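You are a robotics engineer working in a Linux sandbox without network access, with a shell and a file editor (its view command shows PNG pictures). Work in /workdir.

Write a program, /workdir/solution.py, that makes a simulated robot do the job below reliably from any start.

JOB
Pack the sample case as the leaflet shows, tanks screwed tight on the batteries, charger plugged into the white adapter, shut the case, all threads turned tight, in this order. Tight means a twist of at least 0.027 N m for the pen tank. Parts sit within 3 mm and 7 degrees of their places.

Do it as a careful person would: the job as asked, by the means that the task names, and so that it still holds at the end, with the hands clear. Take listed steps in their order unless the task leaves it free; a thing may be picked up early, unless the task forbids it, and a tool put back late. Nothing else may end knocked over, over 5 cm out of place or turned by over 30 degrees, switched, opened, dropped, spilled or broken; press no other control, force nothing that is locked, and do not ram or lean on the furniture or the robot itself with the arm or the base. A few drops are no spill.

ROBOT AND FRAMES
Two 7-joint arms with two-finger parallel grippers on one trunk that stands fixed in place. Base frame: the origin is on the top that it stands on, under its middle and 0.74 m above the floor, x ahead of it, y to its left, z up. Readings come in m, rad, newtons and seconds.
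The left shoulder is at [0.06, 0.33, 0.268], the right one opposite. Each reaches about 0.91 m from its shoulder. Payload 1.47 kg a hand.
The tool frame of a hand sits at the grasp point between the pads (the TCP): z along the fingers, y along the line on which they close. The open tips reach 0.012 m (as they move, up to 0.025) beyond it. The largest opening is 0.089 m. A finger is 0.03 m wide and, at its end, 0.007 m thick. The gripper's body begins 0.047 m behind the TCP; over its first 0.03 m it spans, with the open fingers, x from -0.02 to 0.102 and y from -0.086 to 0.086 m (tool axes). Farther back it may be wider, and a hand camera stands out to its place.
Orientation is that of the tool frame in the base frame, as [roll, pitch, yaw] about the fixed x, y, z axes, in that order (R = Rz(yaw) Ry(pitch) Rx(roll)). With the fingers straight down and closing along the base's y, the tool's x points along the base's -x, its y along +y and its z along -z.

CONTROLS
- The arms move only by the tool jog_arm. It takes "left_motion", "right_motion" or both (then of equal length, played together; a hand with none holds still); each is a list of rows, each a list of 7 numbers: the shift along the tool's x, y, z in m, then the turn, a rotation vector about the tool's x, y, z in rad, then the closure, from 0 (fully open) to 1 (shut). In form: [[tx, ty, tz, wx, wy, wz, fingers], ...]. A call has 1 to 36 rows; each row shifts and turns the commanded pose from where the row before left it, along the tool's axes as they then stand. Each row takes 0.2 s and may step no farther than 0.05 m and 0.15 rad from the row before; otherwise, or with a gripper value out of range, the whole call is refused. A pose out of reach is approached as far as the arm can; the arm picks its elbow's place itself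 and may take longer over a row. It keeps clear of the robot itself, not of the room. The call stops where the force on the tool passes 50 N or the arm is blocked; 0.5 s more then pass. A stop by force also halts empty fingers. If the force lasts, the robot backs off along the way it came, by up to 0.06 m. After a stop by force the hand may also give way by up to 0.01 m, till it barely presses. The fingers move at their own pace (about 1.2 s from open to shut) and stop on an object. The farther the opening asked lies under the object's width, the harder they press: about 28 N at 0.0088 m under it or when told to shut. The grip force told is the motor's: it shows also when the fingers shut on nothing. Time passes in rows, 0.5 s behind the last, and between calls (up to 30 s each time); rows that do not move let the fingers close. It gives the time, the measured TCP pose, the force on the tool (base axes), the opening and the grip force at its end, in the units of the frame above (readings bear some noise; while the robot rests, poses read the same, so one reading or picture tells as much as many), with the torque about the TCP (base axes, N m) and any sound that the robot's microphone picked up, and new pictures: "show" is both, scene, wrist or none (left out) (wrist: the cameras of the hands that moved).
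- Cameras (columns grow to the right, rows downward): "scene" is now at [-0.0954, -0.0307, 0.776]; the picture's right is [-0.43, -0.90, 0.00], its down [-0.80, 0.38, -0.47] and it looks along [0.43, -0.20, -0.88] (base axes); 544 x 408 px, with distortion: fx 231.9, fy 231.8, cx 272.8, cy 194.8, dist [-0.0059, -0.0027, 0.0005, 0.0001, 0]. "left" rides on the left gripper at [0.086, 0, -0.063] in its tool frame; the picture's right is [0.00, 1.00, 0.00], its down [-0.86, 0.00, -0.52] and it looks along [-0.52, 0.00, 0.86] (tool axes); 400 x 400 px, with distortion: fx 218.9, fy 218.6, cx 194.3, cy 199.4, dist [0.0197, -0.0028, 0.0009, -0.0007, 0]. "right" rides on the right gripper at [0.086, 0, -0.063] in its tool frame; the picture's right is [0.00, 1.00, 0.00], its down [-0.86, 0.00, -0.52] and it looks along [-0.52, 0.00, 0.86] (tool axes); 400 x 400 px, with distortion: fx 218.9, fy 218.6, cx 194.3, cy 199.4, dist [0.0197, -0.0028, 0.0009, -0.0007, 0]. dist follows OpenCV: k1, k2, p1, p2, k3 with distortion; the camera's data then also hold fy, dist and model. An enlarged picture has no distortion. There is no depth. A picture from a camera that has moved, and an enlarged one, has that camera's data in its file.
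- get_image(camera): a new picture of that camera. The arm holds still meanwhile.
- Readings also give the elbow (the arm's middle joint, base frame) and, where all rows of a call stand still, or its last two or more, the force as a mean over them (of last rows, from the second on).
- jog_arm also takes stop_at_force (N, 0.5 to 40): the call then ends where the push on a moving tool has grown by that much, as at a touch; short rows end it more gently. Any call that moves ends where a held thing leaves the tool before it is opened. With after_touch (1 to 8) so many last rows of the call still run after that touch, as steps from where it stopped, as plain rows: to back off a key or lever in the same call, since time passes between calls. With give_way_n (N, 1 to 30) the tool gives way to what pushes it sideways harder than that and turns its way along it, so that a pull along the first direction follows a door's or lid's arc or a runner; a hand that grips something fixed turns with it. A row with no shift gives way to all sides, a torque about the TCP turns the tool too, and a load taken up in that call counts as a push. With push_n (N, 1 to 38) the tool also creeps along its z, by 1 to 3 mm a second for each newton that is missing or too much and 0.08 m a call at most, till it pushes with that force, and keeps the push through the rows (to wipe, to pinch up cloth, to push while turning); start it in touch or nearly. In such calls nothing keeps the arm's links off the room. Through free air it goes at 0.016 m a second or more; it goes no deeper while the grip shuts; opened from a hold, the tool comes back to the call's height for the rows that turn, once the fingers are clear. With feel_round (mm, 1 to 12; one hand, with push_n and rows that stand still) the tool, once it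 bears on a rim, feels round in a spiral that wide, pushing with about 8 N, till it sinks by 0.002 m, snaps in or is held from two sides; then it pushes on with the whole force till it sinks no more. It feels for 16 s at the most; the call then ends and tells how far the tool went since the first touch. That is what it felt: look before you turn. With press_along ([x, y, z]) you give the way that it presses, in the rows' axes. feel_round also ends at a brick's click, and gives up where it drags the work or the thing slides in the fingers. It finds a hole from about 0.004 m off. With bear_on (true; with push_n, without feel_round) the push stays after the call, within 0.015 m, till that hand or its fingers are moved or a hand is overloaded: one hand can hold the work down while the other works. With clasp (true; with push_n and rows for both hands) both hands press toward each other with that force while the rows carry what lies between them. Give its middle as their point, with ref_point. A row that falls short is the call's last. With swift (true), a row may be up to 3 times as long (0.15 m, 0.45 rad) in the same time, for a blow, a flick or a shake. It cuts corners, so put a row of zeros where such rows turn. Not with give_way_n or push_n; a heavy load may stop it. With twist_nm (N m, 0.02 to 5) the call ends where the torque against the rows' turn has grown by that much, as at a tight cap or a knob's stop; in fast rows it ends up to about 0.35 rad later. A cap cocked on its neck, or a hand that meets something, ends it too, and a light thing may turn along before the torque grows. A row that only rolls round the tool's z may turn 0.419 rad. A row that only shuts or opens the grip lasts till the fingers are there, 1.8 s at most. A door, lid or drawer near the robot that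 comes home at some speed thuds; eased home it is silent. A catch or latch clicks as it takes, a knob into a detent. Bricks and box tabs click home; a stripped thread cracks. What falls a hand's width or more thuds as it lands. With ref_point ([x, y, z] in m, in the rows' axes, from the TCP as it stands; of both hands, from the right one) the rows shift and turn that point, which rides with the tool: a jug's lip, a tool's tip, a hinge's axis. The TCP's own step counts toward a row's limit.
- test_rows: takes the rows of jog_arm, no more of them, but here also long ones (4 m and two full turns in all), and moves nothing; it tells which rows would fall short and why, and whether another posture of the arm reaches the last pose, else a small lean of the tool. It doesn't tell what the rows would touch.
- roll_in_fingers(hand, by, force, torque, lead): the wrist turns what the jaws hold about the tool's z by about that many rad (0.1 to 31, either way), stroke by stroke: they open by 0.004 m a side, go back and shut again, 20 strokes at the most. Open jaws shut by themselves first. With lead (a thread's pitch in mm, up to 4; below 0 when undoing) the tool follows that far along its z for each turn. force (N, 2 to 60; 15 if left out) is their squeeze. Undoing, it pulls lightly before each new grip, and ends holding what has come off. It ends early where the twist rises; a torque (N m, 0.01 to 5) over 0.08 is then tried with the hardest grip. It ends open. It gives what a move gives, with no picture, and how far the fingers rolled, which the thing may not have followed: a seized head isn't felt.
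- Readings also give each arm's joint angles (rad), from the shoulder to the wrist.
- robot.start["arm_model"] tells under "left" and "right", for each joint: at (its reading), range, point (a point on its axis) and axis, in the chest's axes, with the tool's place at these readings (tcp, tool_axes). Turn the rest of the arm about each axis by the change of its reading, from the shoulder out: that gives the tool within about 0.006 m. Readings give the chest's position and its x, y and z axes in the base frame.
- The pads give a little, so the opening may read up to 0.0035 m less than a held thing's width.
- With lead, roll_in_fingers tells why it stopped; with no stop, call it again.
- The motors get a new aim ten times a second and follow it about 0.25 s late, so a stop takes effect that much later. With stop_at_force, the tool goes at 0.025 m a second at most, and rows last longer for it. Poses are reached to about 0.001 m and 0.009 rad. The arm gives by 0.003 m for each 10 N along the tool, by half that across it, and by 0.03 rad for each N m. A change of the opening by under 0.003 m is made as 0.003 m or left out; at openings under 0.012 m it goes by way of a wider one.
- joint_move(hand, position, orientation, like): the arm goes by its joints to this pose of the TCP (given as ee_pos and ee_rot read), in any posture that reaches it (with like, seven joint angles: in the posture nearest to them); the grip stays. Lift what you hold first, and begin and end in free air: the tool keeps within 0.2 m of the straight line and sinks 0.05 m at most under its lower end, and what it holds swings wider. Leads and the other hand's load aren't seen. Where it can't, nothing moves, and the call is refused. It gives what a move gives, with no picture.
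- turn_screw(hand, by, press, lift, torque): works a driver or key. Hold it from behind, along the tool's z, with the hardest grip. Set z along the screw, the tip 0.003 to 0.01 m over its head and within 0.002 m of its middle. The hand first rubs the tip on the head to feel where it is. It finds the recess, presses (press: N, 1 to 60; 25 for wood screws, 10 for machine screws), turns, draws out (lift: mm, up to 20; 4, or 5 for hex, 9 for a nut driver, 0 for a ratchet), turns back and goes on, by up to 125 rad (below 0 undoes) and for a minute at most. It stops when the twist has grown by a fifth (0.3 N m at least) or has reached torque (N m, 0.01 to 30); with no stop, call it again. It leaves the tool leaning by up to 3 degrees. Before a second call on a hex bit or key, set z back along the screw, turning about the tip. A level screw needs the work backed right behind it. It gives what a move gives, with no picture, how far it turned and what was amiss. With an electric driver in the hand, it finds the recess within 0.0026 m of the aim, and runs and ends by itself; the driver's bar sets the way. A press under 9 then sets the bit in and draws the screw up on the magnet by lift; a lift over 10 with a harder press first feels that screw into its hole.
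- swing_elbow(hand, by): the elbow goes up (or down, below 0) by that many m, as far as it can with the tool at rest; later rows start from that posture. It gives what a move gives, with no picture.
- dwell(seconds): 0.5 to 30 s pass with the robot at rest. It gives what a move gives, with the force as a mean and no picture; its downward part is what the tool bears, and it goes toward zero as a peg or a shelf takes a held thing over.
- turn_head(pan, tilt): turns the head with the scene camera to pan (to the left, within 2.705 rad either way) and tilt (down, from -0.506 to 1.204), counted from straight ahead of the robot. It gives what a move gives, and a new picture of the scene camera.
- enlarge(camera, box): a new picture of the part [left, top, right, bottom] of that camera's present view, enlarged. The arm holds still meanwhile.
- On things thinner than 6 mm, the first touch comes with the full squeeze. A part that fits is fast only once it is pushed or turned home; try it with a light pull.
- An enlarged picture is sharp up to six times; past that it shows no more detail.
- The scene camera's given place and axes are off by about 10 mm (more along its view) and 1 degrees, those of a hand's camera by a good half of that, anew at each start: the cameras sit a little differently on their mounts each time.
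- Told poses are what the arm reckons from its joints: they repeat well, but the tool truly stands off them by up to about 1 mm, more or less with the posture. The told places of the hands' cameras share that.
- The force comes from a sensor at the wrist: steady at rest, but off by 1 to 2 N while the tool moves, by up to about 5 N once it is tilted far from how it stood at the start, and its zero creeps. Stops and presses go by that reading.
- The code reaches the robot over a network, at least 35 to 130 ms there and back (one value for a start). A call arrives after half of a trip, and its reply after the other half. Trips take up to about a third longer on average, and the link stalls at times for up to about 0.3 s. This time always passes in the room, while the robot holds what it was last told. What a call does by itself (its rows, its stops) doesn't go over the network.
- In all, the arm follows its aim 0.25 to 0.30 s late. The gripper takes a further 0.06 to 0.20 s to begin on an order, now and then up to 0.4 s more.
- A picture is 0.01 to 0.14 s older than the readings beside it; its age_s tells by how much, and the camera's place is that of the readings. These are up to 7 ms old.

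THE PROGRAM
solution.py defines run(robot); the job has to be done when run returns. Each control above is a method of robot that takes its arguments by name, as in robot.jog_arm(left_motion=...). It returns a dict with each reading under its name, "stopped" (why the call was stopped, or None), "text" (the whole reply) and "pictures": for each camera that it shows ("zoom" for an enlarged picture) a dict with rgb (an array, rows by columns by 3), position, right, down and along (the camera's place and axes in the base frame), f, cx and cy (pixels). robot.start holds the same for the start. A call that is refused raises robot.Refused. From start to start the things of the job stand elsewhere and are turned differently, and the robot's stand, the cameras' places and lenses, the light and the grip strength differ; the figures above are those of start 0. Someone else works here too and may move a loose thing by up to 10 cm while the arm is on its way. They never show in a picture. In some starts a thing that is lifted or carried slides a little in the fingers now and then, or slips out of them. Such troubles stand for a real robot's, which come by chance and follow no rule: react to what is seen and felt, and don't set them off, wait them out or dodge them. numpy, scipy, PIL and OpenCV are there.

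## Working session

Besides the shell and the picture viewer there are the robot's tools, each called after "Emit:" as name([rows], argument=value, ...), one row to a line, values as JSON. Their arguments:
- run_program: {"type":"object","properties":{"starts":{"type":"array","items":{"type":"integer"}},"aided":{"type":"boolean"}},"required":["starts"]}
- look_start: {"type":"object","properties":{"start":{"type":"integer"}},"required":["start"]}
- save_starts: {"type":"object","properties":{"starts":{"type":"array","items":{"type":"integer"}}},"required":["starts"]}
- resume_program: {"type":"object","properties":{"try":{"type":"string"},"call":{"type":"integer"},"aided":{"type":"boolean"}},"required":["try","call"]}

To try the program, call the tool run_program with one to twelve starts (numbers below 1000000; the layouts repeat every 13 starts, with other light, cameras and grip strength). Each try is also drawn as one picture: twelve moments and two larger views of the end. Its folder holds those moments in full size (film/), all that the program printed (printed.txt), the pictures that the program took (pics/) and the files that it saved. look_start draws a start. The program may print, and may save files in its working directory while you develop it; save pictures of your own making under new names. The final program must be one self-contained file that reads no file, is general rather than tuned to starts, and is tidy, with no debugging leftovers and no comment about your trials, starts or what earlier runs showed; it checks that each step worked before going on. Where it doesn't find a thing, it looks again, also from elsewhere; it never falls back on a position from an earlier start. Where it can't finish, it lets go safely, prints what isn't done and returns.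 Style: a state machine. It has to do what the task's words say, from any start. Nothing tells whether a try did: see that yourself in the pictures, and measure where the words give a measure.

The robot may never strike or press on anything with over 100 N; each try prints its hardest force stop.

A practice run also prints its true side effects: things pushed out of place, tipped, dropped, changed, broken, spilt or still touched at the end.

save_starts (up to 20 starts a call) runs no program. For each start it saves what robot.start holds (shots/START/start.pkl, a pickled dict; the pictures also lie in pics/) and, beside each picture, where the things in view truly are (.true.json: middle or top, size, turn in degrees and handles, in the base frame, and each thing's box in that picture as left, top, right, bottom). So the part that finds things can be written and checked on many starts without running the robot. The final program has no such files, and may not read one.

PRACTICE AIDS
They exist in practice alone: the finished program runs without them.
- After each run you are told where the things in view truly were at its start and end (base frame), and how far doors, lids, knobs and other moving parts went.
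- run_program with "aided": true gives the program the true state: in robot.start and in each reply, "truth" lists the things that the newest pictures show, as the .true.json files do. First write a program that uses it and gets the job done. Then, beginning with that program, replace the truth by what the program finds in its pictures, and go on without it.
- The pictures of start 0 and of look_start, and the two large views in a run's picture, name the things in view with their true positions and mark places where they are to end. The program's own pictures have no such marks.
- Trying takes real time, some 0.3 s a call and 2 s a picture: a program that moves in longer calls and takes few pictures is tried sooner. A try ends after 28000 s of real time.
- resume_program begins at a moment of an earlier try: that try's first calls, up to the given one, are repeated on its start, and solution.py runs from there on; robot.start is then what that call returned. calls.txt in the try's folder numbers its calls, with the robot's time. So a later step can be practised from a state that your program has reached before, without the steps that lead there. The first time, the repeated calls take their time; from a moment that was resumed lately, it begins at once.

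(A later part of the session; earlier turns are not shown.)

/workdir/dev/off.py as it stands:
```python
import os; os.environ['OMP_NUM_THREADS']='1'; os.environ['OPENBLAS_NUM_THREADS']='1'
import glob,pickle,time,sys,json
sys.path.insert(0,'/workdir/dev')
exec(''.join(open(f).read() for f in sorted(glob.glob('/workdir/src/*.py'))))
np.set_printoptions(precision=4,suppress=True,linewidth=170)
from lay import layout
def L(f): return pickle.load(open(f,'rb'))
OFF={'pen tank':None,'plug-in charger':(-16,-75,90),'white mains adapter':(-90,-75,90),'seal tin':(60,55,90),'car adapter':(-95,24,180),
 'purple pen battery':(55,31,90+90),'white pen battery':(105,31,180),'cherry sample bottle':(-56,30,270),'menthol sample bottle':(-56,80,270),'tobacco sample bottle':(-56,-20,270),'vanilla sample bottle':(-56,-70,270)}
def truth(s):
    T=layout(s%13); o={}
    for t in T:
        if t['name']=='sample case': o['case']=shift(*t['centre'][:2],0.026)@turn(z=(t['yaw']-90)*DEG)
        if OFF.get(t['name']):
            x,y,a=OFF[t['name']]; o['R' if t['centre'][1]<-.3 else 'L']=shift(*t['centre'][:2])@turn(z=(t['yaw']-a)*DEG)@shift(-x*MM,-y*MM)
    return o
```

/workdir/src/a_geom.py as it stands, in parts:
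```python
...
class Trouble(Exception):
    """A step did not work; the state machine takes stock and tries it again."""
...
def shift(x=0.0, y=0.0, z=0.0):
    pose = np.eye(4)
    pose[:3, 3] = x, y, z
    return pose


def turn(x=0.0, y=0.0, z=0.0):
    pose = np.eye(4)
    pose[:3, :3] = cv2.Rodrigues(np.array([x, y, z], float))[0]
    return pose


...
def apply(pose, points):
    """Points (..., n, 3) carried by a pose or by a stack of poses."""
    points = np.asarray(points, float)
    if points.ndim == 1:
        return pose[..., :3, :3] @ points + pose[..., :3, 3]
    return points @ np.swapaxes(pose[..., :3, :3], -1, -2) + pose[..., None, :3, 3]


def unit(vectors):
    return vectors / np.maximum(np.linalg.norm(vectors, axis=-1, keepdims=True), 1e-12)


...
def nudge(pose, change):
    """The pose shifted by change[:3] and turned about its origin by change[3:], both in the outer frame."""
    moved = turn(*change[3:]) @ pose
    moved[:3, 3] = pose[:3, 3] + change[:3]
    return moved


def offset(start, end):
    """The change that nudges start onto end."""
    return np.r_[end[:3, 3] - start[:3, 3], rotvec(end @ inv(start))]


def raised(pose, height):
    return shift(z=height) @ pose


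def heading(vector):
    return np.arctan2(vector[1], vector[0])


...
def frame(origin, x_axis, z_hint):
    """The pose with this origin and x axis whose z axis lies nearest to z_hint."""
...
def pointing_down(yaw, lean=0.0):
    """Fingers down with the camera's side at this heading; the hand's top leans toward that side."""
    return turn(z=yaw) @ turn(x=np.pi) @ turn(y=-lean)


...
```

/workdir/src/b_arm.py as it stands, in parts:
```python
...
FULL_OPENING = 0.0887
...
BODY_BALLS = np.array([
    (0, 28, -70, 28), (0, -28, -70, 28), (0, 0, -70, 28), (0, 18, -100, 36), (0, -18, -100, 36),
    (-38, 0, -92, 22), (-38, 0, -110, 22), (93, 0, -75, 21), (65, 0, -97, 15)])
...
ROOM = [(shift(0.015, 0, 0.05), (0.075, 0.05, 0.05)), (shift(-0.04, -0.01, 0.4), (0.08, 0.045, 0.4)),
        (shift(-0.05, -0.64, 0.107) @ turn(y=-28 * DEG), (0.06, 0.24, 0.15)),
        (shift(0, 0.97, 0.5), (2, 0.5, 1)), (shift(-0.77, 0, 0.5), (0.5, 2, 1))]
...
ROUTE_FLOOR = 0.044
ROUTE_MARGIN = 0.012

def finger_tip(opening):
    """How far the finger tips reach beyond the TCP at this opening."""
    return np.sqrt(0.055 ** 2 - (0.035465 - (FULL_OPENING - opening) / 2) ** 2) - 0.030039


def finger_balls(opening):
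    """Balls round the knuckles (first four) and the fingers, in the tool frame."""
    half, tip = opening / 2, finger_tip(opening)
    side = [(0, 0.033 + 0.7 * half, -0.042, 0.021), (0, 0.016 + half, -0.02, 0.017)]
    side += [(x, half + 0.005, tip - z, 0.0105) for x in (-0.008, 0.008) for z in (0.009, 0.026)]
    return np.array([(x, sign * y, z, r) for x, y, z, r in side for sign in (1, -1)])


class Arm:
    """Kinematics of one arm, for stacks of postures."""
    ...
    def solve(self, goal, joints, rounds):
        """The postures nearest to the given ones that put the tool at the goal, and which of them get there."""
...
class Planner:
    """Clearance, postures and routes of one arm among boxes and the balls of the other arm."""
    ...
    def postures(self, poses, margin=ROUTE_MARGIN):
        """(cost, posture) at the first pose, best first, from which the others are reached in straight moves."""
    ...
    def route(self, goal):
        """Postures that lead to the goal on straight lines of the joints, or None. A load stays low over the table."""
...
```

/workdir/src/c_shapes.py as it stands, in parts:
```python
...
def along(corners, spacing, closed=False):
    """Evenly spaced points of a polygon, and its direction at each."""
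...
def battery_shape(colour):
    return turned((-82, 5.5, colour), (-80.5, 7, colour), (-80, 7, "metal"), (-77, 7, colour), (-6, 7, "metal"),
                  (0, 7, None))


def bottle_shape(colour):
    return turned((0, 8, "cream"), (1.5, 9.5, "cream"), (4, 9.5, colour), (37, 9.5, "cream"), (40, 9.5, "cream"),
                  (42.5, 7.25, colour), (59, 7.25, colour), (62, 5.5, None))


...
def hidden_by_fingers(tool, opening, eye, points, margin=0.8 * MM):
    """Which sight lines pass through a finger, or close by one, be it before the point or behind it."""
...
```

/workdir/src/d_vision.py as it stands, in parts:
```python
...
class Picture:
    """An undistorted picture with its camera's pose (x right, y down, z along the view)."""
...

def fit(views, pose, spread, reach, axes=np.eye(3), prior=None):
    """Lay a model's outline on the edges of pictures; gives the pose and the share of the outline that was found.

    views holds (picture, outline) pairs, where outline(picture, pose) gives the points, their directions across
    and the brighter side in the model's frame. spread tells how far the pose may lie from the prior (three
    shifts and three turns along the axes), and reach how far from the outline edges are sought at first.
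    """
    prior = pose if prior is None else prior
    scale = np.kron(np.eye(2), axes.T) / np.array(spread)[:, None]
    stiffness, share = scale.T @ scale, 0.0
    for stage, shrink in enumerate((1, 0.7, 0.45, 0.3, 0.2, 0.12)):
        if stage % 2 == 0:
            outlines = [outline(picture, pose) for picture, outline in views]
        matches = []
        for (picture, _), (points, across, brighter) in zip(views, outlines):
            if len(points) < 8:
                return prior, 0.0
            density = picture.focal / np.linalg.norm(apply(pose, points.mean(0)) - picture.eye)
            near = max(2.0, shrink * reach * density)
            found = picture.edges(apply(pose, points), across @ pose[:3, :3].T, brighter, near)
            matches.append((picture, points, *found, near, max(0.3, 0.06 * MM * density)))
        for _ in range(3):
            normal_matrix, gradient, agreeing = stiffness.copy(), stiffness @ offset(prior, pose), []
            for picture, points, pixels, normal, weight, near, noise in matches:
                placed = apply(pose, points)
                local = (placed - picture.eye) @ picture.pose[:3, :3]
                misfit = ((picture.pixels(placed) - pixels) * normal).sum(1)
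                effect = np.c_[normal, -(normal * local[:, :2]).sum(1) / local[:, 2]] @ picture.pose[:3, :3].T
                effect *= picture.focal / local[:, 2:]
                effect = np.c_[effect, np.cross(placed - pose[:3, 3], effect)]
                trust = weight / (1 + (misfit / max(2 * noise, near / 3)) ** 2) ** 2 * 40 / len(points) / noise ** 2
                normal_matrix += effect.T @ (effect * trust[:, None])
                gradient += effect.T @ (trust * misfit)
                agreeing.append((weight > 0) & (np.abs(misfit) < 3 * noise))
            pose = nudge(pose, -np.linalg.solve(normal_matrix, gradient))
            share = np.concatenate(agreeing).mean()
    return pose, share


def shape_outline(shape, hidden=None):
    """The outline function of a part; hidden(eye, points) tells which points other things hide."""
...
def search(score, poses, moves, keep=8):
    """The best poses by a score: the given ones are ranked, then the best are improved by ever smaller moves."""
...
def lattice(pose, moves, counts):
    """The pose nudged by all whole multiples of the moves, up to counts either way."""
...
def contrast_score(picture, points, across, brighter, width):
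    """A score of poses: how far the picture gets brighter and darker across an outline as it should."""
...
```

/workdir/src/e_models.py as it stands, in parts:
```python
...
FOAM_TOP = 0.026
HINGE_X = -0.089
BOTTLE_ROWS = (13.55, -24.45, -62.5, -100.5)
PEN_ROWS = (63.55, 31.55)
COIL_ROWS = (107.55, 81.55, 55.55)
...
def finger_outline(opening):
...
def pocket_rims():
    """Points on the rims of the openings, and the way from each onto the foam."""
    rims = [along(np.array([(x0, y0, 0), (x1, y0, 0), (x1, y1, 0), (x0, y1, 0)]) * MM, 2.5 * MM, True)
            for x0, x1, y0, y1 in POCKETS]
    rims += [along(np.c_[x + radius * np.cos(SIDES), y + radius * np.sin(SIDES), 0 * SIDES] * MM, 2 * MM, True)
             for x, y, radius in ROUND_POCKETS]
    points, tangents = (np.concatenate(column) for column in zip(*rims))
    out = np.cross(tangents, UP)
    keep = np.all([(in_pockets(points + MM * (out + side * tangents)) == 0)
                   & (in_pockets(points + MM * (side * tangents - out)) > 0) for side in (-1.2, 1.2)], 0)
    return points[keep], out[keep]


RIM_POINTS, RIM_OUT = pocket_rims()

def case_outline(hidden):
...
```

View /workdir/pics/m1.png

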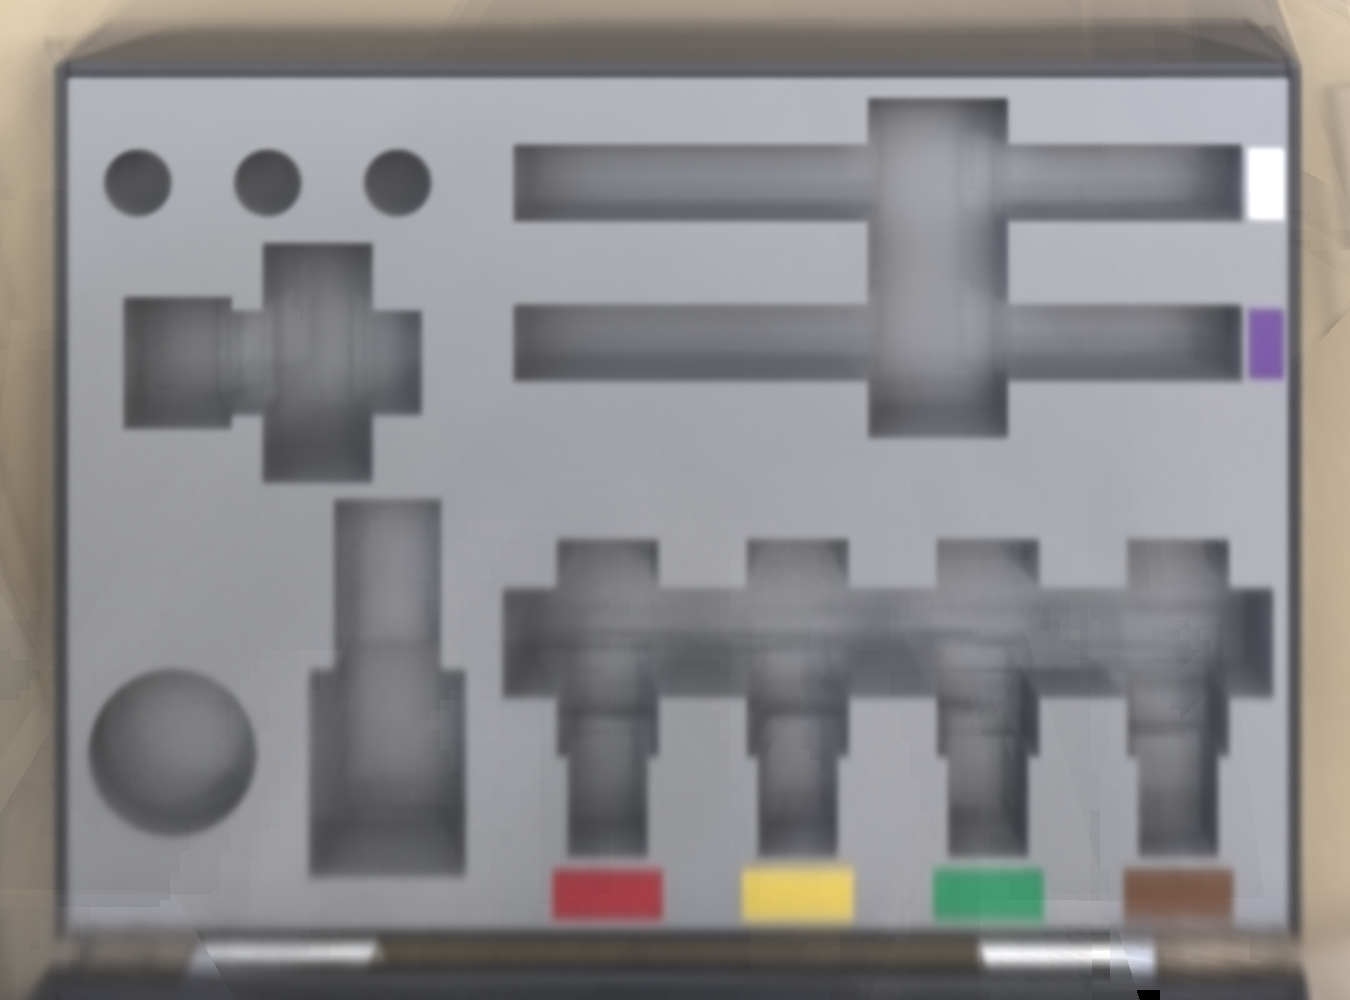

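```bash
cd /workdir && python3 - <<'EOF'
s=open('src/d_vision.py').read()
s=s.replace("def fit(views, pose, spread, reach, axes=np.eye(3), prior=None):","def fit(views, pose, spread, reach, axes=np.eye(3), prior=None, pivot=(0, 0, 0)):")
s=s.replace("""    shifts and three turns along the axes), and reach how far from the outline edges are sought at first.""","""    shifts along the axes, three turns about the model's pivot), and reach how far off edges are sought at first.""")
s=s.replace("""    stiffness, share = scale.T @ scale, 0.0
""","""    stiffness, share, to_pivot = scale.T @ scale, 0.0, shift(*pivot)
""")
s=s.replace("""            normal_matrix, gradient, agreeing = stiffness.copy(), stiffness @ offset(prior, pose), []
""","""            normal_matrix, agreeing = stiffness.copy(), []
            gradient = stiffness @ offset(prior @ to_pivot, pose @ to_pivot)
""")
s=s.replace("np.cross(placed - pose[:3, 3], effect)","np.cross(placed - apply(pose, pivot), effect)")
s=s.replace("pose = nudge(pose, -np.linalg.solve(normal_matrix, gradient))","pose = nudge(pose @ to_pivot, -np.linalg.solve(normal_matrix, gradient)) @ inv(to_pivot)")
open('src/d_vision.py','w').write(s)
s=open('src/e_models.py').read()
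s=s.replace("HINGE_X = -0.089","HINGE_X = -0.0895")
s=s.replace("""    return points[keep], out[keep]


RIM""","""    border, way = along(np.array([(-85.4, -122.4, 0), (84.5, -122.4, 0), (84.5, 121.6, 0), (-85.4, 121.6, 0)]) * MM, 4 * MM)
    return np.vstack([points[keep], border]), np.vstack([out[keep], np.cross(UP, way)])


RIM""")
open('src/e_models.py','w').write(s)
EOF
cat > src/g_hand.py <<'EOF'
# ---------------------------------------------------------------- one hand

class Hand:
    """An arm with its gripper and camera, and the part that it holds."""

    def __init__(self, cell, side):
        self.cell, self.side = cell, side
        self.arm = Arm(cell.readings, side)
        view = cell.readings["pictures"][side]
        self.mount = inv(self.tool) @ frame(view["position"], view["right"], view["along"])
        self.focal, self.centre, self.width = view["f"], np.array([view["cx"], view["cy"]]), len(view["rgb"])
        self.aim, self.closure = self.tool, 0.0
        self.part = self.hold = None

    def read(self, name):
        return np.array(self.cell.readings[f"{self.side}_{name}"], float)

    @property
    def tool(self):
        pose = shift(*self.read("ee_pos"))
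        pose[:3, :3] = Rotation.from_euler("xyz", self.read("ee_rot")).as_matrix()
        return pose

    @property
    def opening(self):
        return float(self.read("grip_width"))

    @property
    def other(self):
        return self.cell.hands["left" if self.side == "right" else "right"]

    def load(self, shape=None, hold=None):
        """Balls round a held shape (by default the part now held), in the tool frame."""
        if shape is None and self.part is None:
            return np.zeros((0, 4))
        balls = (shape or self.part.shape).balls()
        return np.c_[apply(self.hold if hold is None else hold, balls[:, :3]), balls[:, 3]]

    def balls(self, joints=None, opening=None):
        riders = np.vstack([BODY_BALLS * MM, finger_balls(opening or self.opening), self.load()])
        return self.arm.balls(self.read("joint angles") if joints is None else joints, riders)

    def planner(self, opening=None, load=None, others=None):
        return Planner(self.arm, self.read("joint angles"), opening or self.opening,
                       self.load() if load is None else load, self.cell.obstacles(), others or self.other.balls())

    def act(self, control, **arguments):
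        """A control that moves this arm; gives why it stopped early, if it did."""
        reply = self.cell.call(control, **arguments)
        short = [text for name, text in reply.items() if "out of reach" in name]
        if reply["stopped"] or short:
            self.aim = self.tool
        if short:
            raise Trouble(f"the {self.side} hand is out of reach: {short[0]}")
        return reply["stopped"]

    def jog(self, rows, **options):
        return self.act("jog_arm", **{f"{self.side}_motion": [[*map(float, row), self.closure] for row in rows]}, **options)

    def glide(self, goal, speed=0.12, **options):
        """A straight move; gives why it stopped early, if it did."""
        start, change = self.aim, offset(self.aim, goal)
        count = int(max(np.linalg.norm(change[:3]) / (0.2 * speed), np.linalg.norm(change[3:]) / 0.12)) + 1
        poses = [nudge(start, change * step / count) for step in range(count + 1)]
        rows = [offset(np.eye(4), inv(before) @ after) for before, after in zip(poses, poses[1:])]
        self.aim = goal
        for first in range(0, count, 36):
            stopped = self.jog(rows[first:first + 36], **options)
            if stopped:
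                return stopped
        return None

    def move(self, goal, speed=0.12):
        """A straight move through free air."""
        stopped = self.glide(goal, speed)
        if stopped:
            raise Trouble(f"the {self.side} hand was stopped: {stopped}")

    def settle(self, goal, point, tolerance=0.3 * MM):
        """A straight move, corrected until a point of the tool lies across the vertical where it should."""
        self.move(goal)
        for attempt in range(6):
            error = apply(goal, point) - apply(self.tool, point)
            if np.linalg.norm(error * (1, 1, 0.5)) < tolerance * (1 + 0.15 * attempt):
                break
            self.move(shift(*0.7 * error) @ self.aim)

    def travel(self, goal, joints):
        """Go to a pose in a chosen posture, round everything that is in the way."""
        path = self.planner().route(joints)
        if path is None:
            raise Trouble(f"no free way for the {self.side} hand")
        stops = []
        for start, end in zip([self.read("joint angles")] + path, path):
            stops += list(np.linspace(start, end, int(np.abs((end - start) * (1, 1, 1, 1, 1, 1, 0.5)).max() / 0.7) + 2)[1:])
        for stop in stops:
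            pose = goal if stop is stops[-1] else self.arm.tool(stop)
            angles = Rotation.from_matrix(pose[:3, :3]).as_euler("xyz")
            stopped = self.act("joint_move", hand=self.side, position=pose[:3, 3].tolist(), orientation=angles.tolist(),
                               like=stop.tolist())
            if stopped:
                raise Trouble(f"the {self.side} hand was stopped: {stopped}")
            self.aim = pose

    def reach(self, choices):
        """Go to the first pose of the first choice whose further poses can then be reached in straight moves."""
        for poses in choices:
            planner = self.planner()
            for _, joints in planner.postures(poses, WORK_MARGIN)[:3]:
                if planner.route(joints) is not None:
                    self.travel(poses[0], joints)
                    return poses
        raise Trouble(f"the {self.side} hand finds no free posture")

    def open_to(self, opening):
        self.closure = float(np.clip(1 - opening / FULL_OPENING, 0, 1))
        self.jog([np.zeros(6)])

    def viewing(self, point, distance, yaw, slant=0.0):
        """The pose from which the camera looks at a point, slanted from the vertical toward the heading yaw."""
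        camera = shift(*point) @ turn(z=yaw) @ turn(y=slant) @ frame(distance * UP, (0, -1, 0), -UP)
        return camera @ inv(self.mount)

    def look(self, points=None, margin=0.0):
        """An enlarged picture of the points with a margin round them, or the whole view."""
        camera, low, size = self.tool @ self.mount, np.zeros(2), self.width
        if points is not None:
            local = apply(inv(camera), points)
            local[:, 2] = np.maximum(local[:, 2], 0.03)
            pixels = np.clip(self.centre + self.focal * local[:, :2] / local[:, 2:], 0, self.width)
            size = np.ptp(pixels, axis=0).max() + 2 * margin * self.focal / local[:, 2].mean()
            size = int(np.clip(size, self.width / 6 + 1, self.width))
            low = np.clip((pixels.min(0) + pixels.max(0) - size) / 2, 0, self.width - size)
        left, top = map(int, low)
        shot = self.cell.call("enlarge", camera=self.side, box=[left, top, left + size, top + size])["pictures"]["zoom"]
        return Picture(shot, self.tool @ self.mount)

    def calibrate(self):
        """Find how the camera really sits, from the edges of its own fingers, shut and open."""
        nominal, tool, views = self.mount, np.eye(4), []
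        for opening, sides, margin in ((0.014, [(1, -1)], 0.02), (FULL_OPENING, [(1,), (-1,)], 0.008)):
            self.open_to(opening)
            for signs in sides:
                corners = [(x, sign * (self.opening / 2 + y), finger_tip(self.opening) - z)
                           for sign in signs for x in (-0.016, 0.016) for y in (0, 0.012) for z in (0, 0.025)]
                picture = self.look(apply(self.tool, corners), margin)
                picture.pose, picture.eye = nominal, nominal[:3, 3]
                views.append((picture, finger_outline(self.opening)))
            if len(views) == 1:
                moves = np.eye(6)[:3] * 2 * MM
                score = contrast_score(picture, *views[0][1](picture, tool), 1.2 * MM)
                tool = search(score, lattice(tool, moves, (10, 10, 10)), moves)[0][0]
            tool, share = fit(views, tool, [10 * MM] * 3 + [0.008] * 3, 1.5 * MM, prior=np.eye(4))
            if share < 0.7:
                self.mount = nominal
                raise Trouble(f"the {self.side} camera does not make out its fingers")
            self.mount = inv(tool) @ nominal

    def hides(self, eye, points):
        return hidden_by_fingers(self.tool, self.opening, eye, points)


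EOF
sed -i 's/^ROUTE_MARGIN = 0.012/ROUTE_MARGIN = 0.012\nWORK_MARGIN = 0.008/' src/b_arm.py
cat > src/f_parts.py <<'EOF'
# ---------------------------------------------------------------- the parts

UPRIGHT = turn(y=-90 * DEG)


def placed_at(x, y, z, yaw):
    """A pose from millimetres and degrees."""
    return shift(x * MM, y * MM, z * MM) @ turn(z=yaw * DEG)


@dataclass
class Grip:
    """A pose of the tool in a part's frame, and the width between the pads there."""
    pose: np.ndarray
    width: float


def grips(width, *ways, base=np.eye(4)):
    """Grips from above on something that lies along x, each with the camera toward either end.

    A way is (place of the finger's middle along x, depth of its lowest point under the axis, lean of the hand's top
    toward +x) in mm and degrees. The camera sees the part best from the side that the hand leans away from.
    """
    found = []
    for flip in (1, -1):
        for place, depth, lean in ways:
            side, lean = flip * (1 if lean <= 0 else -1), lean * DEG
            height = 4 + 12 * abs(np.sin(lean)) - 4 * np.cos(lean) - depth
            pose = shift(place * MM, 0, height * MM) @ pointing_down(np.pi * (side < 0), lean * side)
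            found.append(Grip(base @ pose @ shift(z=-finger_tip(width * MM)), width * MM))
    return found


def top_grips(width, height, ways, headings):
    """Grips on an upright round part, the fingers' lowest point at this height."""
    return [grip for way in ways for yaw in headings
            for grip in grips(width, way, base=shift(height * MM) @ inv(UPRIGHT) @ turn(z=yaw * DEG))[:1]]


@dataclass(eq=False)
class Part:
    """A thing to pack: its seat in the case's frame, and where it was last seen."""
    name: str
    shape: Shape
    grips: list
    seat: np.ndarray = None
    is_round: bool = True
    pose: np.ndarray = None
    packed: bool = False


def make_parts():
    battery = grips(14, (-15.5, 6, -25), (-14, 7, -35), (-33.5, 4.5, 25), (-34, 6, 35))
    bottle = grips(19, (28.5, 5, -30), (28, 4, -25), (29.5, 6, -35), (30.5, 6, -45))
    parts = [Part(f"{colour} battery", battery_shape(colour), battery, placed_at(x, -31, -0.75, 90))
             for colour, x in zip(("white", "purple"), PEN_ROWS)]
    parts += [Part(f"tank {number}", TANK, grips(14, (10.5, 5, 20))) for number in (1, 2)]
    parts += [Part("car adapter", CAR_ADAPTER, grips(19.6, (45.5, 5, -25), (46.5, 5, -35)), placed_at(27.55, 109.55, 1.7, -90)),
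              Part("adapter", ADAPTER, grips(30, (18, 5, -30), (15, 5, -45)), placed_at(-34.5, 57.6, 0.6, 180), False),
              Part("charger", CHARGER, grips(20, (-9, 4, -45), (-9, 4, -35)), placed_at(-34.5, 57.6, 0.6, 180), False)]
    parts += [Part(f"{colour} bottle", bottle_shape(colour), bottle, placed_at(-8.5, y, -0.2, 180))
              for colour, y in zip(("red", "yellow", "green", "brown"), BOTTLE_ROWS)]
    parts += [Part("tin", TIN, top_grips(31.6, 8.5, [(6, 0, -15), (6, 0, -25)], (180, 90, -90, 0)),
                   placed_at(-50.5, 100.6, -6.7, 0) @ UPRIGHT)]
    parts += [Part(f"coil {number}", COIL, top_grips(12, 10, [(0, 0, 0)], (90, -90)), placed_at(63.5, y, -7.7, 0) @ UPRIGHT)
              for number, y in enumerate(COIL_ROWS, 1)]
    return {part.name: part for part in parts}


EOF
cat > src/h_cell.py <<'EOF'
# ---------------------------------------------------------------- the work cell

HOVER = 0.035
PLAY = 0.004
PARKING = {"left": (0.33, 0.24, 0.16), "right": (0.33, -0.72, 0.16)}


class Cell:
    """The robot, its hands and what is known of the case and the parts."""

    def __init__(self, robot):
        self.robot, self.readings = robot, dict(robot.start)
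        self.hands = {side: Hand(self, side) for side in ("left", "right")}
        self.parts = make_parts()
        self.case, self.lid_angle = None, 98 * DEG

    def call(self, control, **arguments):
        try:
            reply = getattr(self.robot, control)(**arguments)
        except self.robot.Refused as refusal:
            raise Trouble(f"{control} was refused: {refusal}") from refusal
        self.readings.update(reply)
        return reply

    def lid(self, angle):
        """The lid's frame: from the hinge, x along it and z out through its top."""
        return self.case @ shift(HINGE_X) @ turn(y=-angle)

    def obstacles(self):
        if self.case is None:
            return ROOM + [(shift(0.2, -0.24, 0.1), (0.1, 0.18, 0.112))]
        return ROOM + [(self.lid(self.lid_angle) @ shift(0.09, 0, 0.011), (0.093, 0.126, 0.014))]

    def park(self, hand):
        place = np.array(PARKING[hand.side])
        if np.linalg.norm(hand.tool[:3, 3] - place) > 0.05:
            outward = heading(place - hand.arm.base)
            hand.reach([shift(*place) @ pointing_down(outward + yaw * DEG, -30 * DEG)] for yaw in (0, 40, -40))

    def hidden_by_parts(self, eye, points):
        """Which sight lines pass through or close by a packed or a held part."""
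        things = [(part.shape, self.case @ part.seat) for part in self.parts.values() if part.packed]
        things += [(hand.part.shape, hand.tool @ hand.hold) for hand in self.hands.values() if hand.part]
        rays, hidden = unit(points - eye), np.zeros(len(points), bool)
        for shape, pose in things:
            balls = shape.balls()
            gaps = np.linalg.norm(np.cross(rays[:, None], apply(pose, balls[:, :3]) - eye), axis=-1) - balls[:, 3]
            hidden |= gaps.min(1) < 2 * MM
        return hidden

    def measure_case(self, hand, picture):
        outline = case_outline(lambda eye, points: self.hidden_by_parts(eye, points)
                               | hidden_by_fingers(hand.tool, hand.opening, eye, points, 3 * MM))
        level = shift(*self.case[:2, 3], FOAM_TOP) @ turn(z=heading(self.case[:3, 0]))
        moves = np.eye(6)[[0, 1, 5]] * [[2 * MM], [2 * MM], [DEG]]
        start = search(contrast_score(picture, *outline(picture, level), 1.5 * MM), lattice(level, moves, (5, 5, 3)), moves)[0][0]
        case, share = fit([(picture, outline)], start, [0.01, 0.01, 0.001, 0.003, 0.003, 0.1], 2 * MM)
        if share < 0.6:
            raise Trouble("the case is not where it was")
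        self.case = case

    def measure_resting(self, hand, picture, part):
        outline = shape_outline(part.shape, hand.hides)
        pose, share = fit([(picture, outline)], part.pose, [3 * MM, 3 * MM, 0.4 * MM, 0.01, 0.01, 0.05], 2.5 * MM,
                          pivot=part.shape.middle)
        part.pose = pose

    def measure_held(self, hand, picture):
        part, tool = hand.part, hand.tool
        outline = shape_outline(part.shape, hand.hides)
        pose, share = fit([(picture, outline)], tool @ hand.hold, [MM, 0.3 * MM, 0.5 * MM, 0.005, 0.02, 0.005], 2 * MM,
                          tool[:3, :3], pivot=apply(inv(hand.hold), (0, 0, 0.02)))
        hand.hold = inv(tool) @ pose

    def corners(self, part, pose):
        return apply(pose, part.shape.corners.reshape(-1, 3))

    def choose(self, part, sides):
        options = []
        for rank, grip in enumerate(part.grips):
            for side in sides:
                hand = self.hands[side]
                far = np.array([[9.0, 9, 9]]), np.zeros(1)
                total = 0.1 * rank
                for pose, load in ((part.pose, None), (self.case @ part.seat, hand.load(part.shape, inv(grip.pose)))):
                    tool = pose @ grip.pose
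                    found = hand.planner(grip.width + 2 * PLAY, load, far).postures([raised(tool, HOVER), tool], WORK_MARGIN)
                    total += found[0][0] if found else np.inf
                options.append((total, hand, grip))
            if min(option[0] for option in options) < 2.2 + 0.3 * rank:
                break
        total, hand, grip = min(options, key=lambda option: option[0])
        if np.isinf(total):
            raise Trouble(f"no grip suits the {part.name}")
        return hand, grip

    def pick(self, hand, part, grip):
        hand.open_to(grip.width + 0.03)
        tool = part.pose @ grip.pose
        hand.reach([[raised(tool, HOVER)]])
        self.measure_resting(hand, hand.look(self.corners(part, part.pose), 0.012), part)
        hand.open_to(grip.width + 2 * PLAY)
        tool = part.pose @ grip.pose
        hand.settle(raised(tool, 0.008), (0, 0, 0.02), 0.6 * MM)
        if hand.glide(raised(hand.aim, -0.008), stop_at_force=6):
            raise Trouble(f"the fingers met something beside the {part.name}")
        hand.open_to(0)
        hand.part, hand.hold = part, inv(hand.tool) @ part.pose
        hand.hold[1, 3] = inv(grip.pose)[1, 3]
        hand.look(self.corners(part, part.pose), 0.008)
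        hand.move(raised(hand.aim, HOVER), 0.06)

    def place(self, hand):
        part = hand.part
        tool = self.case @ part.seat @ inv(hand.hold)
        hand.reach([[raised(tool, HOVER), tool]])
        picture = hand.look(np.vstack([self.corners(part, hand.tool @ hand.hold), self.corners(part, self.case @ part.seat)]), 0.03)
        self.measure_case(hand, picture)
        self.measure_held(hand, picture)
        tool = self.case @ part.seat @ inv(hand.hold)
        middle = apply(hand.hold, part.shape.middle)
        height = FOAM_TOP - self.corners(part, self.case @ part.seat)[:, 2].min() + 1.5 * MM
        hand.settle(raised(tool, height), middle)
        hand.glide(raised(hand.aim, -height - MM), 0.015, stop_at_force=4)
        self.note("seat error", (apply(hand.tool, middle) - apply(tool, middle)) / MM, hand.read("wrist_force"))
        hand.open_to(hand.opening + 0.006)
        hand.part, part.packed, part.pose = None, True, self.case @ part.seat
        hand.move(raised(hand.aim, HOVER), 0.06)
        hand.open_to(0.06)
        hand.look(self.corners(part, part.pose), 0.02)


EOF
cat > dev/probe.py <<'EOF'
import pickle as _pk, sys as _sys, time as _tm, traceback as _tb
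np.set_printoptions(precision=2,suppress=True,linewidth=170)
_log=dict(n=0,cell=None,t0=_tm.time())
def _note(self,*a): print('   ',*a)
Cell.note=_note
_call=Cell.call
def _c(self,control,**k):
    r=_call(self,control,**k); _log['cell']=self; _log['calls']=_log.get('calls',0)+1
    if control=='enlarge': _log['shot']=r['pictures']['zoom']; _log['truth']=r.get('truth')
    if r.get('stopped'): print('    [%d] stop %s: %s'%(_log['calls'],control,r['stopped'][:150]))
    for x in r:
        if 'sound' in x or 'heard' in x or 'micro' in x: print('    [%d] %s: %s'%(_log['calls'],x,r[x]))
    return r
Cell.call=_c
_look=Hand.look
def _l(self,*a,**k):
    p=_look(self,*a,**k); _log['n']+=1; c=self.cell; p.n=_log['n']
    _pk.dump(dict(shot=_log['shot'],pose=p.pose,side=self.side,tool=self.tool,opening=self.opening,case=c.case,truth=_log['truth'],by=_sys._getframe(1).f_code.co_name,
      job=_log.get('job'),held={s:(h.part.name,h.hold,h.tool) for s,h in c.hands.items() if h.part},parts={n:(q.pose,q.packed) for n,q in c.parts.items()},call=_log['calls']),open('v%03d.pkl'%_log['n'],'wb'))
    return p
Hand.look=_l
_fit=fit
def fit(views,pose,spread,reach,axes=np.eye(3),prior=None,pivot=(0,0,0)):
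    T,q=_fit(views,pose,spread,reach,axes,prior,pivot); e=offset((pose if prior is None else prior)@shift(*pivot),T@shift(*pivot))
    print('    fit v%03d %s'%(getattr(views[-1][0],'n',0),_sys._getframe(1).f_code.co_name),e[:3]@axes*1000,e[3:]@axes/DEG,'%.2f'%q)
    return T,q
def _truth(things,cell):
    names={'white pen battery':'white battery','purple pen battery':'purple battery','cherry sample bottle':'red bottle','menthol sample bottle':'green bottle','tobacco sample bottle':'brown bottle','vanilla sample bottle':'yellow bottle','white mains adapter':'adapter','car adapter':'car adapter','seal tin':'tin','plug-in charger':'charger'}
    for t in things or []:
        c=shift(*t['centre'])
        if t['name']=='sample case' and cell.case is None: cell.case=shift(*t['centre'][:2],FOAM_TOP)@turn(z=(t['yaw']-90)*DEG)
        n=names.get(t['name'])
        for key,pre,k in(('pen tank','tank',2),('spare coil','coil',3)):
            if t['name'].startswith(key):
                ps=[cell.parts[f'{pre} {i+1}'] for i in range(k)]
                if not any(p.pose is not None and np.linalg.norm(apply(p.pose,p.shape.middle)-c[:3,3])<.01 for p in ps): n=next((p.name for p in ps if p.pose is None),None)
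        if n and cell.parts[n].pose is None:
            p=cell.parts[n]; a=t['yaw']+(90 if n in('adapter','charger','car adapter') else -90)
            p.pose=c@turn(z=a*DEG)@(UPRIGHT if t['tilt']<45 else np.eye(4))@shift(-p.shape.middle[0])
EOF
cat > dev/e2.py <<'EOF'
def run(robot):
    c=Cell(robot); Lh,Rh=c.hands['left'],c.hands['right']
    for h in(Rh,Lh): c.park(h); h.calibrate()
    for h,pts in((Lh,[(0.26,0.05)]),(Rh,[(0.24,-0.56),(0.29,-0.25)])):
        h.open_to(FULL_OPENING)
        for x,y in pts:
            h.reach([h.viewing((x,y,0.02),0.36,D*DEG,S*DEG)] for S in(10,20) for D in(0,-20,20)); p=h.look(np.array([[x+a,y+b,0.02] for a in(-.19,.19) for b in(-.19,.19)])); _truth(_log['truth'],c)
        if h is Lh:
            for yaw,sl in((10,65),(70,60)):
                h.reach([[h.viewing((0.02,0,0.08),0.3,yaw*DEG,sl*DEG)]]); h.look(np.array([[a,b,z] for a in(-.05,.1) for b in(-.06,.06) for z in(0,.2)]),.01)
            c.park(h)
    c.measure_case(Rh,p)
    Rh.reach([[Rh.viewing(apply(c.case,(-0.07,0.03,0.1)),0.3,heading(c.case[:3,0])+a*DEG,55*DEG)] for a in(25,0)]); Rh.look(apply(c.lid(c.lid_angle),[(x,y,0) for x in(0,.19) for y in(-.13,.13)]),.01)
    print('missing',[n for n,p in c.parts.items() if p.pose is None])
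    for n in ['white battery','car adapter','red bottle','yellow bottle','green bottle','brown bottle','tin','coil 1','coil 2','coil 3']:
        p=c.parts[n]; _log['job']=n
        if p.pose is None: continue
        try:
            h,g=c.choose(p,['right'] if p.pose[1,3]<-.3 else['left','right']); print(n,h.side,[k for k,x in enumerate(p.grips) if x is g],'call',_log['calls'],'t %.0f'%(_tm.time()-_log['t0']))
            c.park(h.other); c.pick(h,p,g); c.note('opening',h.opening/MM,h.read('finger_force')); c.place(h)
        except Trouble as e:
            print('TROUBLE',n,e)
            if any(h.part for h in c.hands.values()): break
    c.park(Lh); Rh.open_to(FULL_OPENING); Rh.reach([Rh.viewing(apply(c.case,(0,0,0)),0.25,heading(c.case[:3,0]),S*DEG)] for S in(15,25)); Rh.look(apply(c.case,RIM_POINTS),.01)
    for t in _log['truth']:
        d=apply(inv(c.case),t['centre'])*1000
        if abs(d[0])<90 and abs(d[1])<125: print(t['name'],d,t.get('yaw'),t.get('tilt'))
EOF
cat > dev/mk.sh <<'EOF'
#!/bin/sh
cd /workdir; cat src/*.py "$@" > solution.py; python3 -m py_compile solution.py
EOF
chmod +x dev/mk.sh; dev/mk.sh dev/probe.py dev/e2.py
```

```text
(no output)
```

Emit:
run_program(starts=[3], aided=true)

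```text
start 3: the program crashed; ended at 24 s after 21 calls; force stops 0; side effects: none; picture: runs/010_start3/film.png
truly, at the start (base frame, m): sample case middle [0.281, -0.243, 0.013], turned 84.0 degrees; white pen battery middle [0.332, -0.58, 0.02], turned 152.0 degrees; purple pen battery middle [0.288, -0.557, 0.02], turned 152.0 degrees; tobacco sample bottle middle [0.167, -0.549, 0.02], turned -118.0 degrees; menthol sample bottle middle [0.214, -0.461, 0.02], turned -118.0 degrees; vanilla sample bottle middle [0.143, -0.593, 0.02], turned -118.0 degrees; cherry sample bottle middle [0.19, -0.505, 0.02], turned -118.0 degrees; white mains adapter middle [0.162, -0.039, 0.02], turned 92.0 degrees; car adapter middle [0.153, 0.06, 0.02], turned -178.0 degrees; spare coil middle [0.221, 0.039, 0.02], turned 92.0 degrees; spare coil middle [0.22, 0.079, 0.02], turned 92.0 degrees; spare coil middle [0.218, 0.119, 0.02], turned 92.0 degrees; seal tin middle [0.307, 0.097, 0.014], turned 92.0 degrees; pen tank middle [0.356, -0.013, 0.02], turned -178.0 degrees; pen tank middle [0.306, -0.015, 0.02], turned -178.0 degrees; plug-in charger middle [0.236, -0.036, 0.02], turned 92.0 degrees
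truly, at the end (base frame, m): sample case middle [0.281, -0.243, 0.013], turned 84.0 degrees; white pen battery middle [0.332, -0.58, 0.02], turned 152.0 degrees; purple pen battery middle [0.288, -0.557, 0.02], turned 152.0 degrees; menthol sample bottle middle [0.214, -0.461, 0.02], turned -118.0 degrees; white mains adapter middle [0.162, -0.039, 0.02], turned 92.0 degrees; car adapter middle [0.153, 0.06, 0.02], turned -178.0 degrees; spare coil middle [0.221, 0.039, 0.02], turned 92.0 degrees; spare coil middle [0.22, 0.079, 0.02], turned 92.0 degrees; spare coil middle [0.218, 0.119, 0.02], turned 92.0 degrees; seal tin middle [0.307, 0.097, 0.014], turned 92.0 degrees; pen tank middle [0.356, -0.013, 0.02], turned -178.0 degrees; pen tank middle [0.306, -0.015, 0.02], turned -178.0 degrees; plug-in charger middle [0.236, -0.036, 0.02], turned 92.0 degrees; parts board middle [0.249, 0.04, 0.009], turned 92.0 degrees; parts board middle [0.225, -0.558, 0.009], turned 62.0 degrees; sample case lid middle [0.16, -0.229, 0.112], turned to 100.0 degrees (shut 0.0, open 100.0)
truly, parts that move: sample case lid turns from 0 (shut) to 100 (open) degrees: 100 at the start, 100 to 100 on the way, 100 at the end
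    fit v001 calibrate [2.47 1.93 7.73] [0.07 0.12 0.01] 1.00
    fit v003 calibrate [2.44 1.92 7.67] [-0.02  0.32 -0.06] 1.00
    fit v004 calibrate [-1.1   4.2   0.19] [ 0.42 -0.06 -0.03] 1.00
    fit v006 calibrate [-1.06  4.2   0.12] [ 0.35  0.19 -0.1 ] 1.00
Traceback (most recent call last):
  File "solution.py", line 1055, in run
    h.reach([[h.viewing((0.02,0,0.08),0.3,yaw*DEG,sl*DEG)]]); h.look(np.array([[a,b,z] for a in(-.05,.1) for b in(-.06,.06) for z in(0,.2)]),.01)
    ~~~~~~~^^^^^^^^^^^^^^^^^^^^^^^^^^^^^^^^^^^^^^^^^^^^^^^^^
  File "solution.py", line 825, in reach
    raise Trouble(f"the {self.side} hand finds no free posture")
<run_path>.Trouble: the left hand finds no free posture
```

```bash
cd /workdir && wc -l src/*.py && python3 - <<'EOF'
s=open('dev/e2.py').read()
s=s.replace("for yaw,sl in((10,65),(70,60)):","for yaw,sl in((20,50),(55,45)):").replace("h.reach([[h.viewing((0.02,0,0.08),0.3,yaw*DEG,sl*DEG)]]);","h.reach([h.viewing((0.02,0,0.08),d,(yaw-a)*DEG,(sl-b)*DEG)] for a in(0,10,20) for b in(0,10) for d in(.35,.42));")
open('dev/e2.py','w').write(s)
EOF
dev/mk.sh dev/probe.py dev/e2.py
```

```text
  101 src/a_geom.py
  199 src/b_arm.py
  135 src/c_shapes.py
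  139 src/d_vision.py
   69 src/e_models.py
   69 src/f_parts.py
  162 src/g_hand.py
  132 src/h_cell.py
 1006 total
```

Emit:
run_program(starts=[3], aided=true)

```text
start 3: the program crashed; ended at 37 s after 30 calls; force stops 0; side effects: none; picture: runs/011_start3/film.png
truly, at the start (base frame, m): sample case middle [0.281, -0.243, 0.013], turned 84.0 degrees; white pen battery middle [0.332, -0.58, 0.02], turned 152.0 degrees; purple pen battery middle [0.288, -0.557, 0.02], turned 152.0 degrees; tobacco sample bottle middle [0.167, -0.549, 0.02], turned -118.0 degrees; menthol sample bottle middle [0.214, -0.461, 0.02], turned -118.0 degrees; vanilla sample bottle middle [0.143, -0.593, 0.02], turned -118.0 degrees; cherry sample bottle middle [0.19, -0.505, 0.02], turned -118.0 degrees; white mains adapter middle [0.162, -0.039, 0.02], turned 92.0 degrees; car adapter middle [0.153, 0.06, 0.02], turned -178.0 degrees; spare coil middle [0.221, 0.039, 0.02], turned 92.0 degrees; spare coil middle [0.22, 0.079, 0.02], turned 92.0 degrees; spare coil middle [0.218, 0.119, 0.02], turned 92.0 degrees; seal tin middle [0.307, 0.097, 0.014], turned 92.0 degrees; pen tank middle [0.356, -0.013, 0.02], turned -178.0 degrees; pen tank middle [0.306, -0.015, 0.02], turned -178.0 degrees; plug-in charger middle [0.236, -0.036, 0.02], turned 92.0 degrees
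truly, at the end (base frame, m): sample case middle [0.281, -0.243, 0.013], turned 84.0 degrees; white pen battery middle [0.332, -0.58, 0.02], turned 152.0 degrees; purple pen battery middle [0.288, -0.557, 0.02], turned 152.0 degrees; tobacco sample bottle middle [0.167, -0.549, 0.02], turned -118.0 degrees; menthol sample bottle middle [0.214, -0.461, 0.02], turned -118.0 degrees; vanilla sample bottle middle [0.143, -0.593, 0.02], turned -118.0 degrees; cherry sample bottle middle [0.19, -0.505, 0.02], turned -118.0 degrees; white mains adapter middle [0.162, -0.039, 0.02], turned 92.0 degrees; car adapter middle [0.153, 0.06, 0.02], turned -178.0 degrees; spare coil middle [0.221, 0.039, 0.02], turned 92.0 degrees; spare coil middle [0.22, 0.079, 0.02], turned 92.0 degrees; spare coil middle [0.218, 0.119, 0.02], turned 92.0 degrees; seal tin middle [0.307, 0.097, 0.014], turned 92.0 degrees; pen tank middle [0.356, -0.013, 0.02], turned -178.0 degrees; pen tank middle [0.306, -0.015, 0.02], turned -178.0 degrees; plug-in charger middle [0.236, -0.036, 0.02], turned 92.0 degrees
    fit v001 calibrate [2.52 1.93 7.6 ] [0.08 0.18 0.01] 1.00
    fit v003 calibrate [2.45 1.92 7.65] [-0.04  0.33 -0.06] 1.00
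    fit v004 calibrate [-1.11  4.2   0.21] [ 0.42 -0.07 -0.03] 1.00
    fit v006 calibrate [-1.07  4.2   0.13] [ 0.35  0.19 -0.09] 1.00
    [30] stop joint_move: stopped (right hand): the arm was blocked (forearm on something outside); the commanded pose is now the measured one
Traceback (most recent call last):
  File "solution.py", line 1052, in run
    h.reach([h.viewing((x,y,0.02),0.36,D*DEG,S*DEG)] for S in(10,20) for D in(0,-20,20)); p=h.look(np.array([[x+a,y+b,0.02] for a in(-.19,.19) for b in(-.19,.19)])); _truth(_log['truth'],c)
    ~~~~~~~^^^^^^^^^^^^^^^^^^^^^^^^^^^^^^^^^^^^^^^^^^^^^^^^^^^^^^^^^^^^^^^^^^^^^^^^^^^^^
  File "solution.py", line 823, in reach
    self.travel(poses[0], joints)
    ~~~~~~~~~~~^^^^^^^^^^^^^^^^^^
  File "solution.py", line 814, in travel
    raise Trouble(f"the {self.side} hand was stopped: {stopped}")
<run_path>.Trouble: the right hand was stopped: stopped (right hand): the arm was blocked (forearm on something outside); the commanded pose is now the measured one
```

```bash
cd /workdir && cat runs/011_start3/calls.txt | tail -8; ls runs/011_start3 runs/011_start3/film
```

```text
23 26.0 s enlarge
24 27.6 s joint_move
25 29.1 s joint_move
26 30.1 s jog_arm
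27 32.6 s joint_move
28 34.3 s joint_move
29 34.4 s enlarge
30 36.8 s joint_move
runs/011_start3:
calls.txt
film
film.png
pics
printed.txt
solution.py
v001.pkl
v002.pkl
v003.pkl
v004.pkl
v005.pkl
v006.pkl
v007.pkl
v008.pkl
v009.pkl
v010.pkl

runs/011_start3/film:
00_0s.png
01_5s.png
02_5s.png
03_12s.png
04_18s.png
05_18s.png
06_24s.png
07_24s.png
08_30s.png
09_37s.png
10_37s.png
11_37s.png
```

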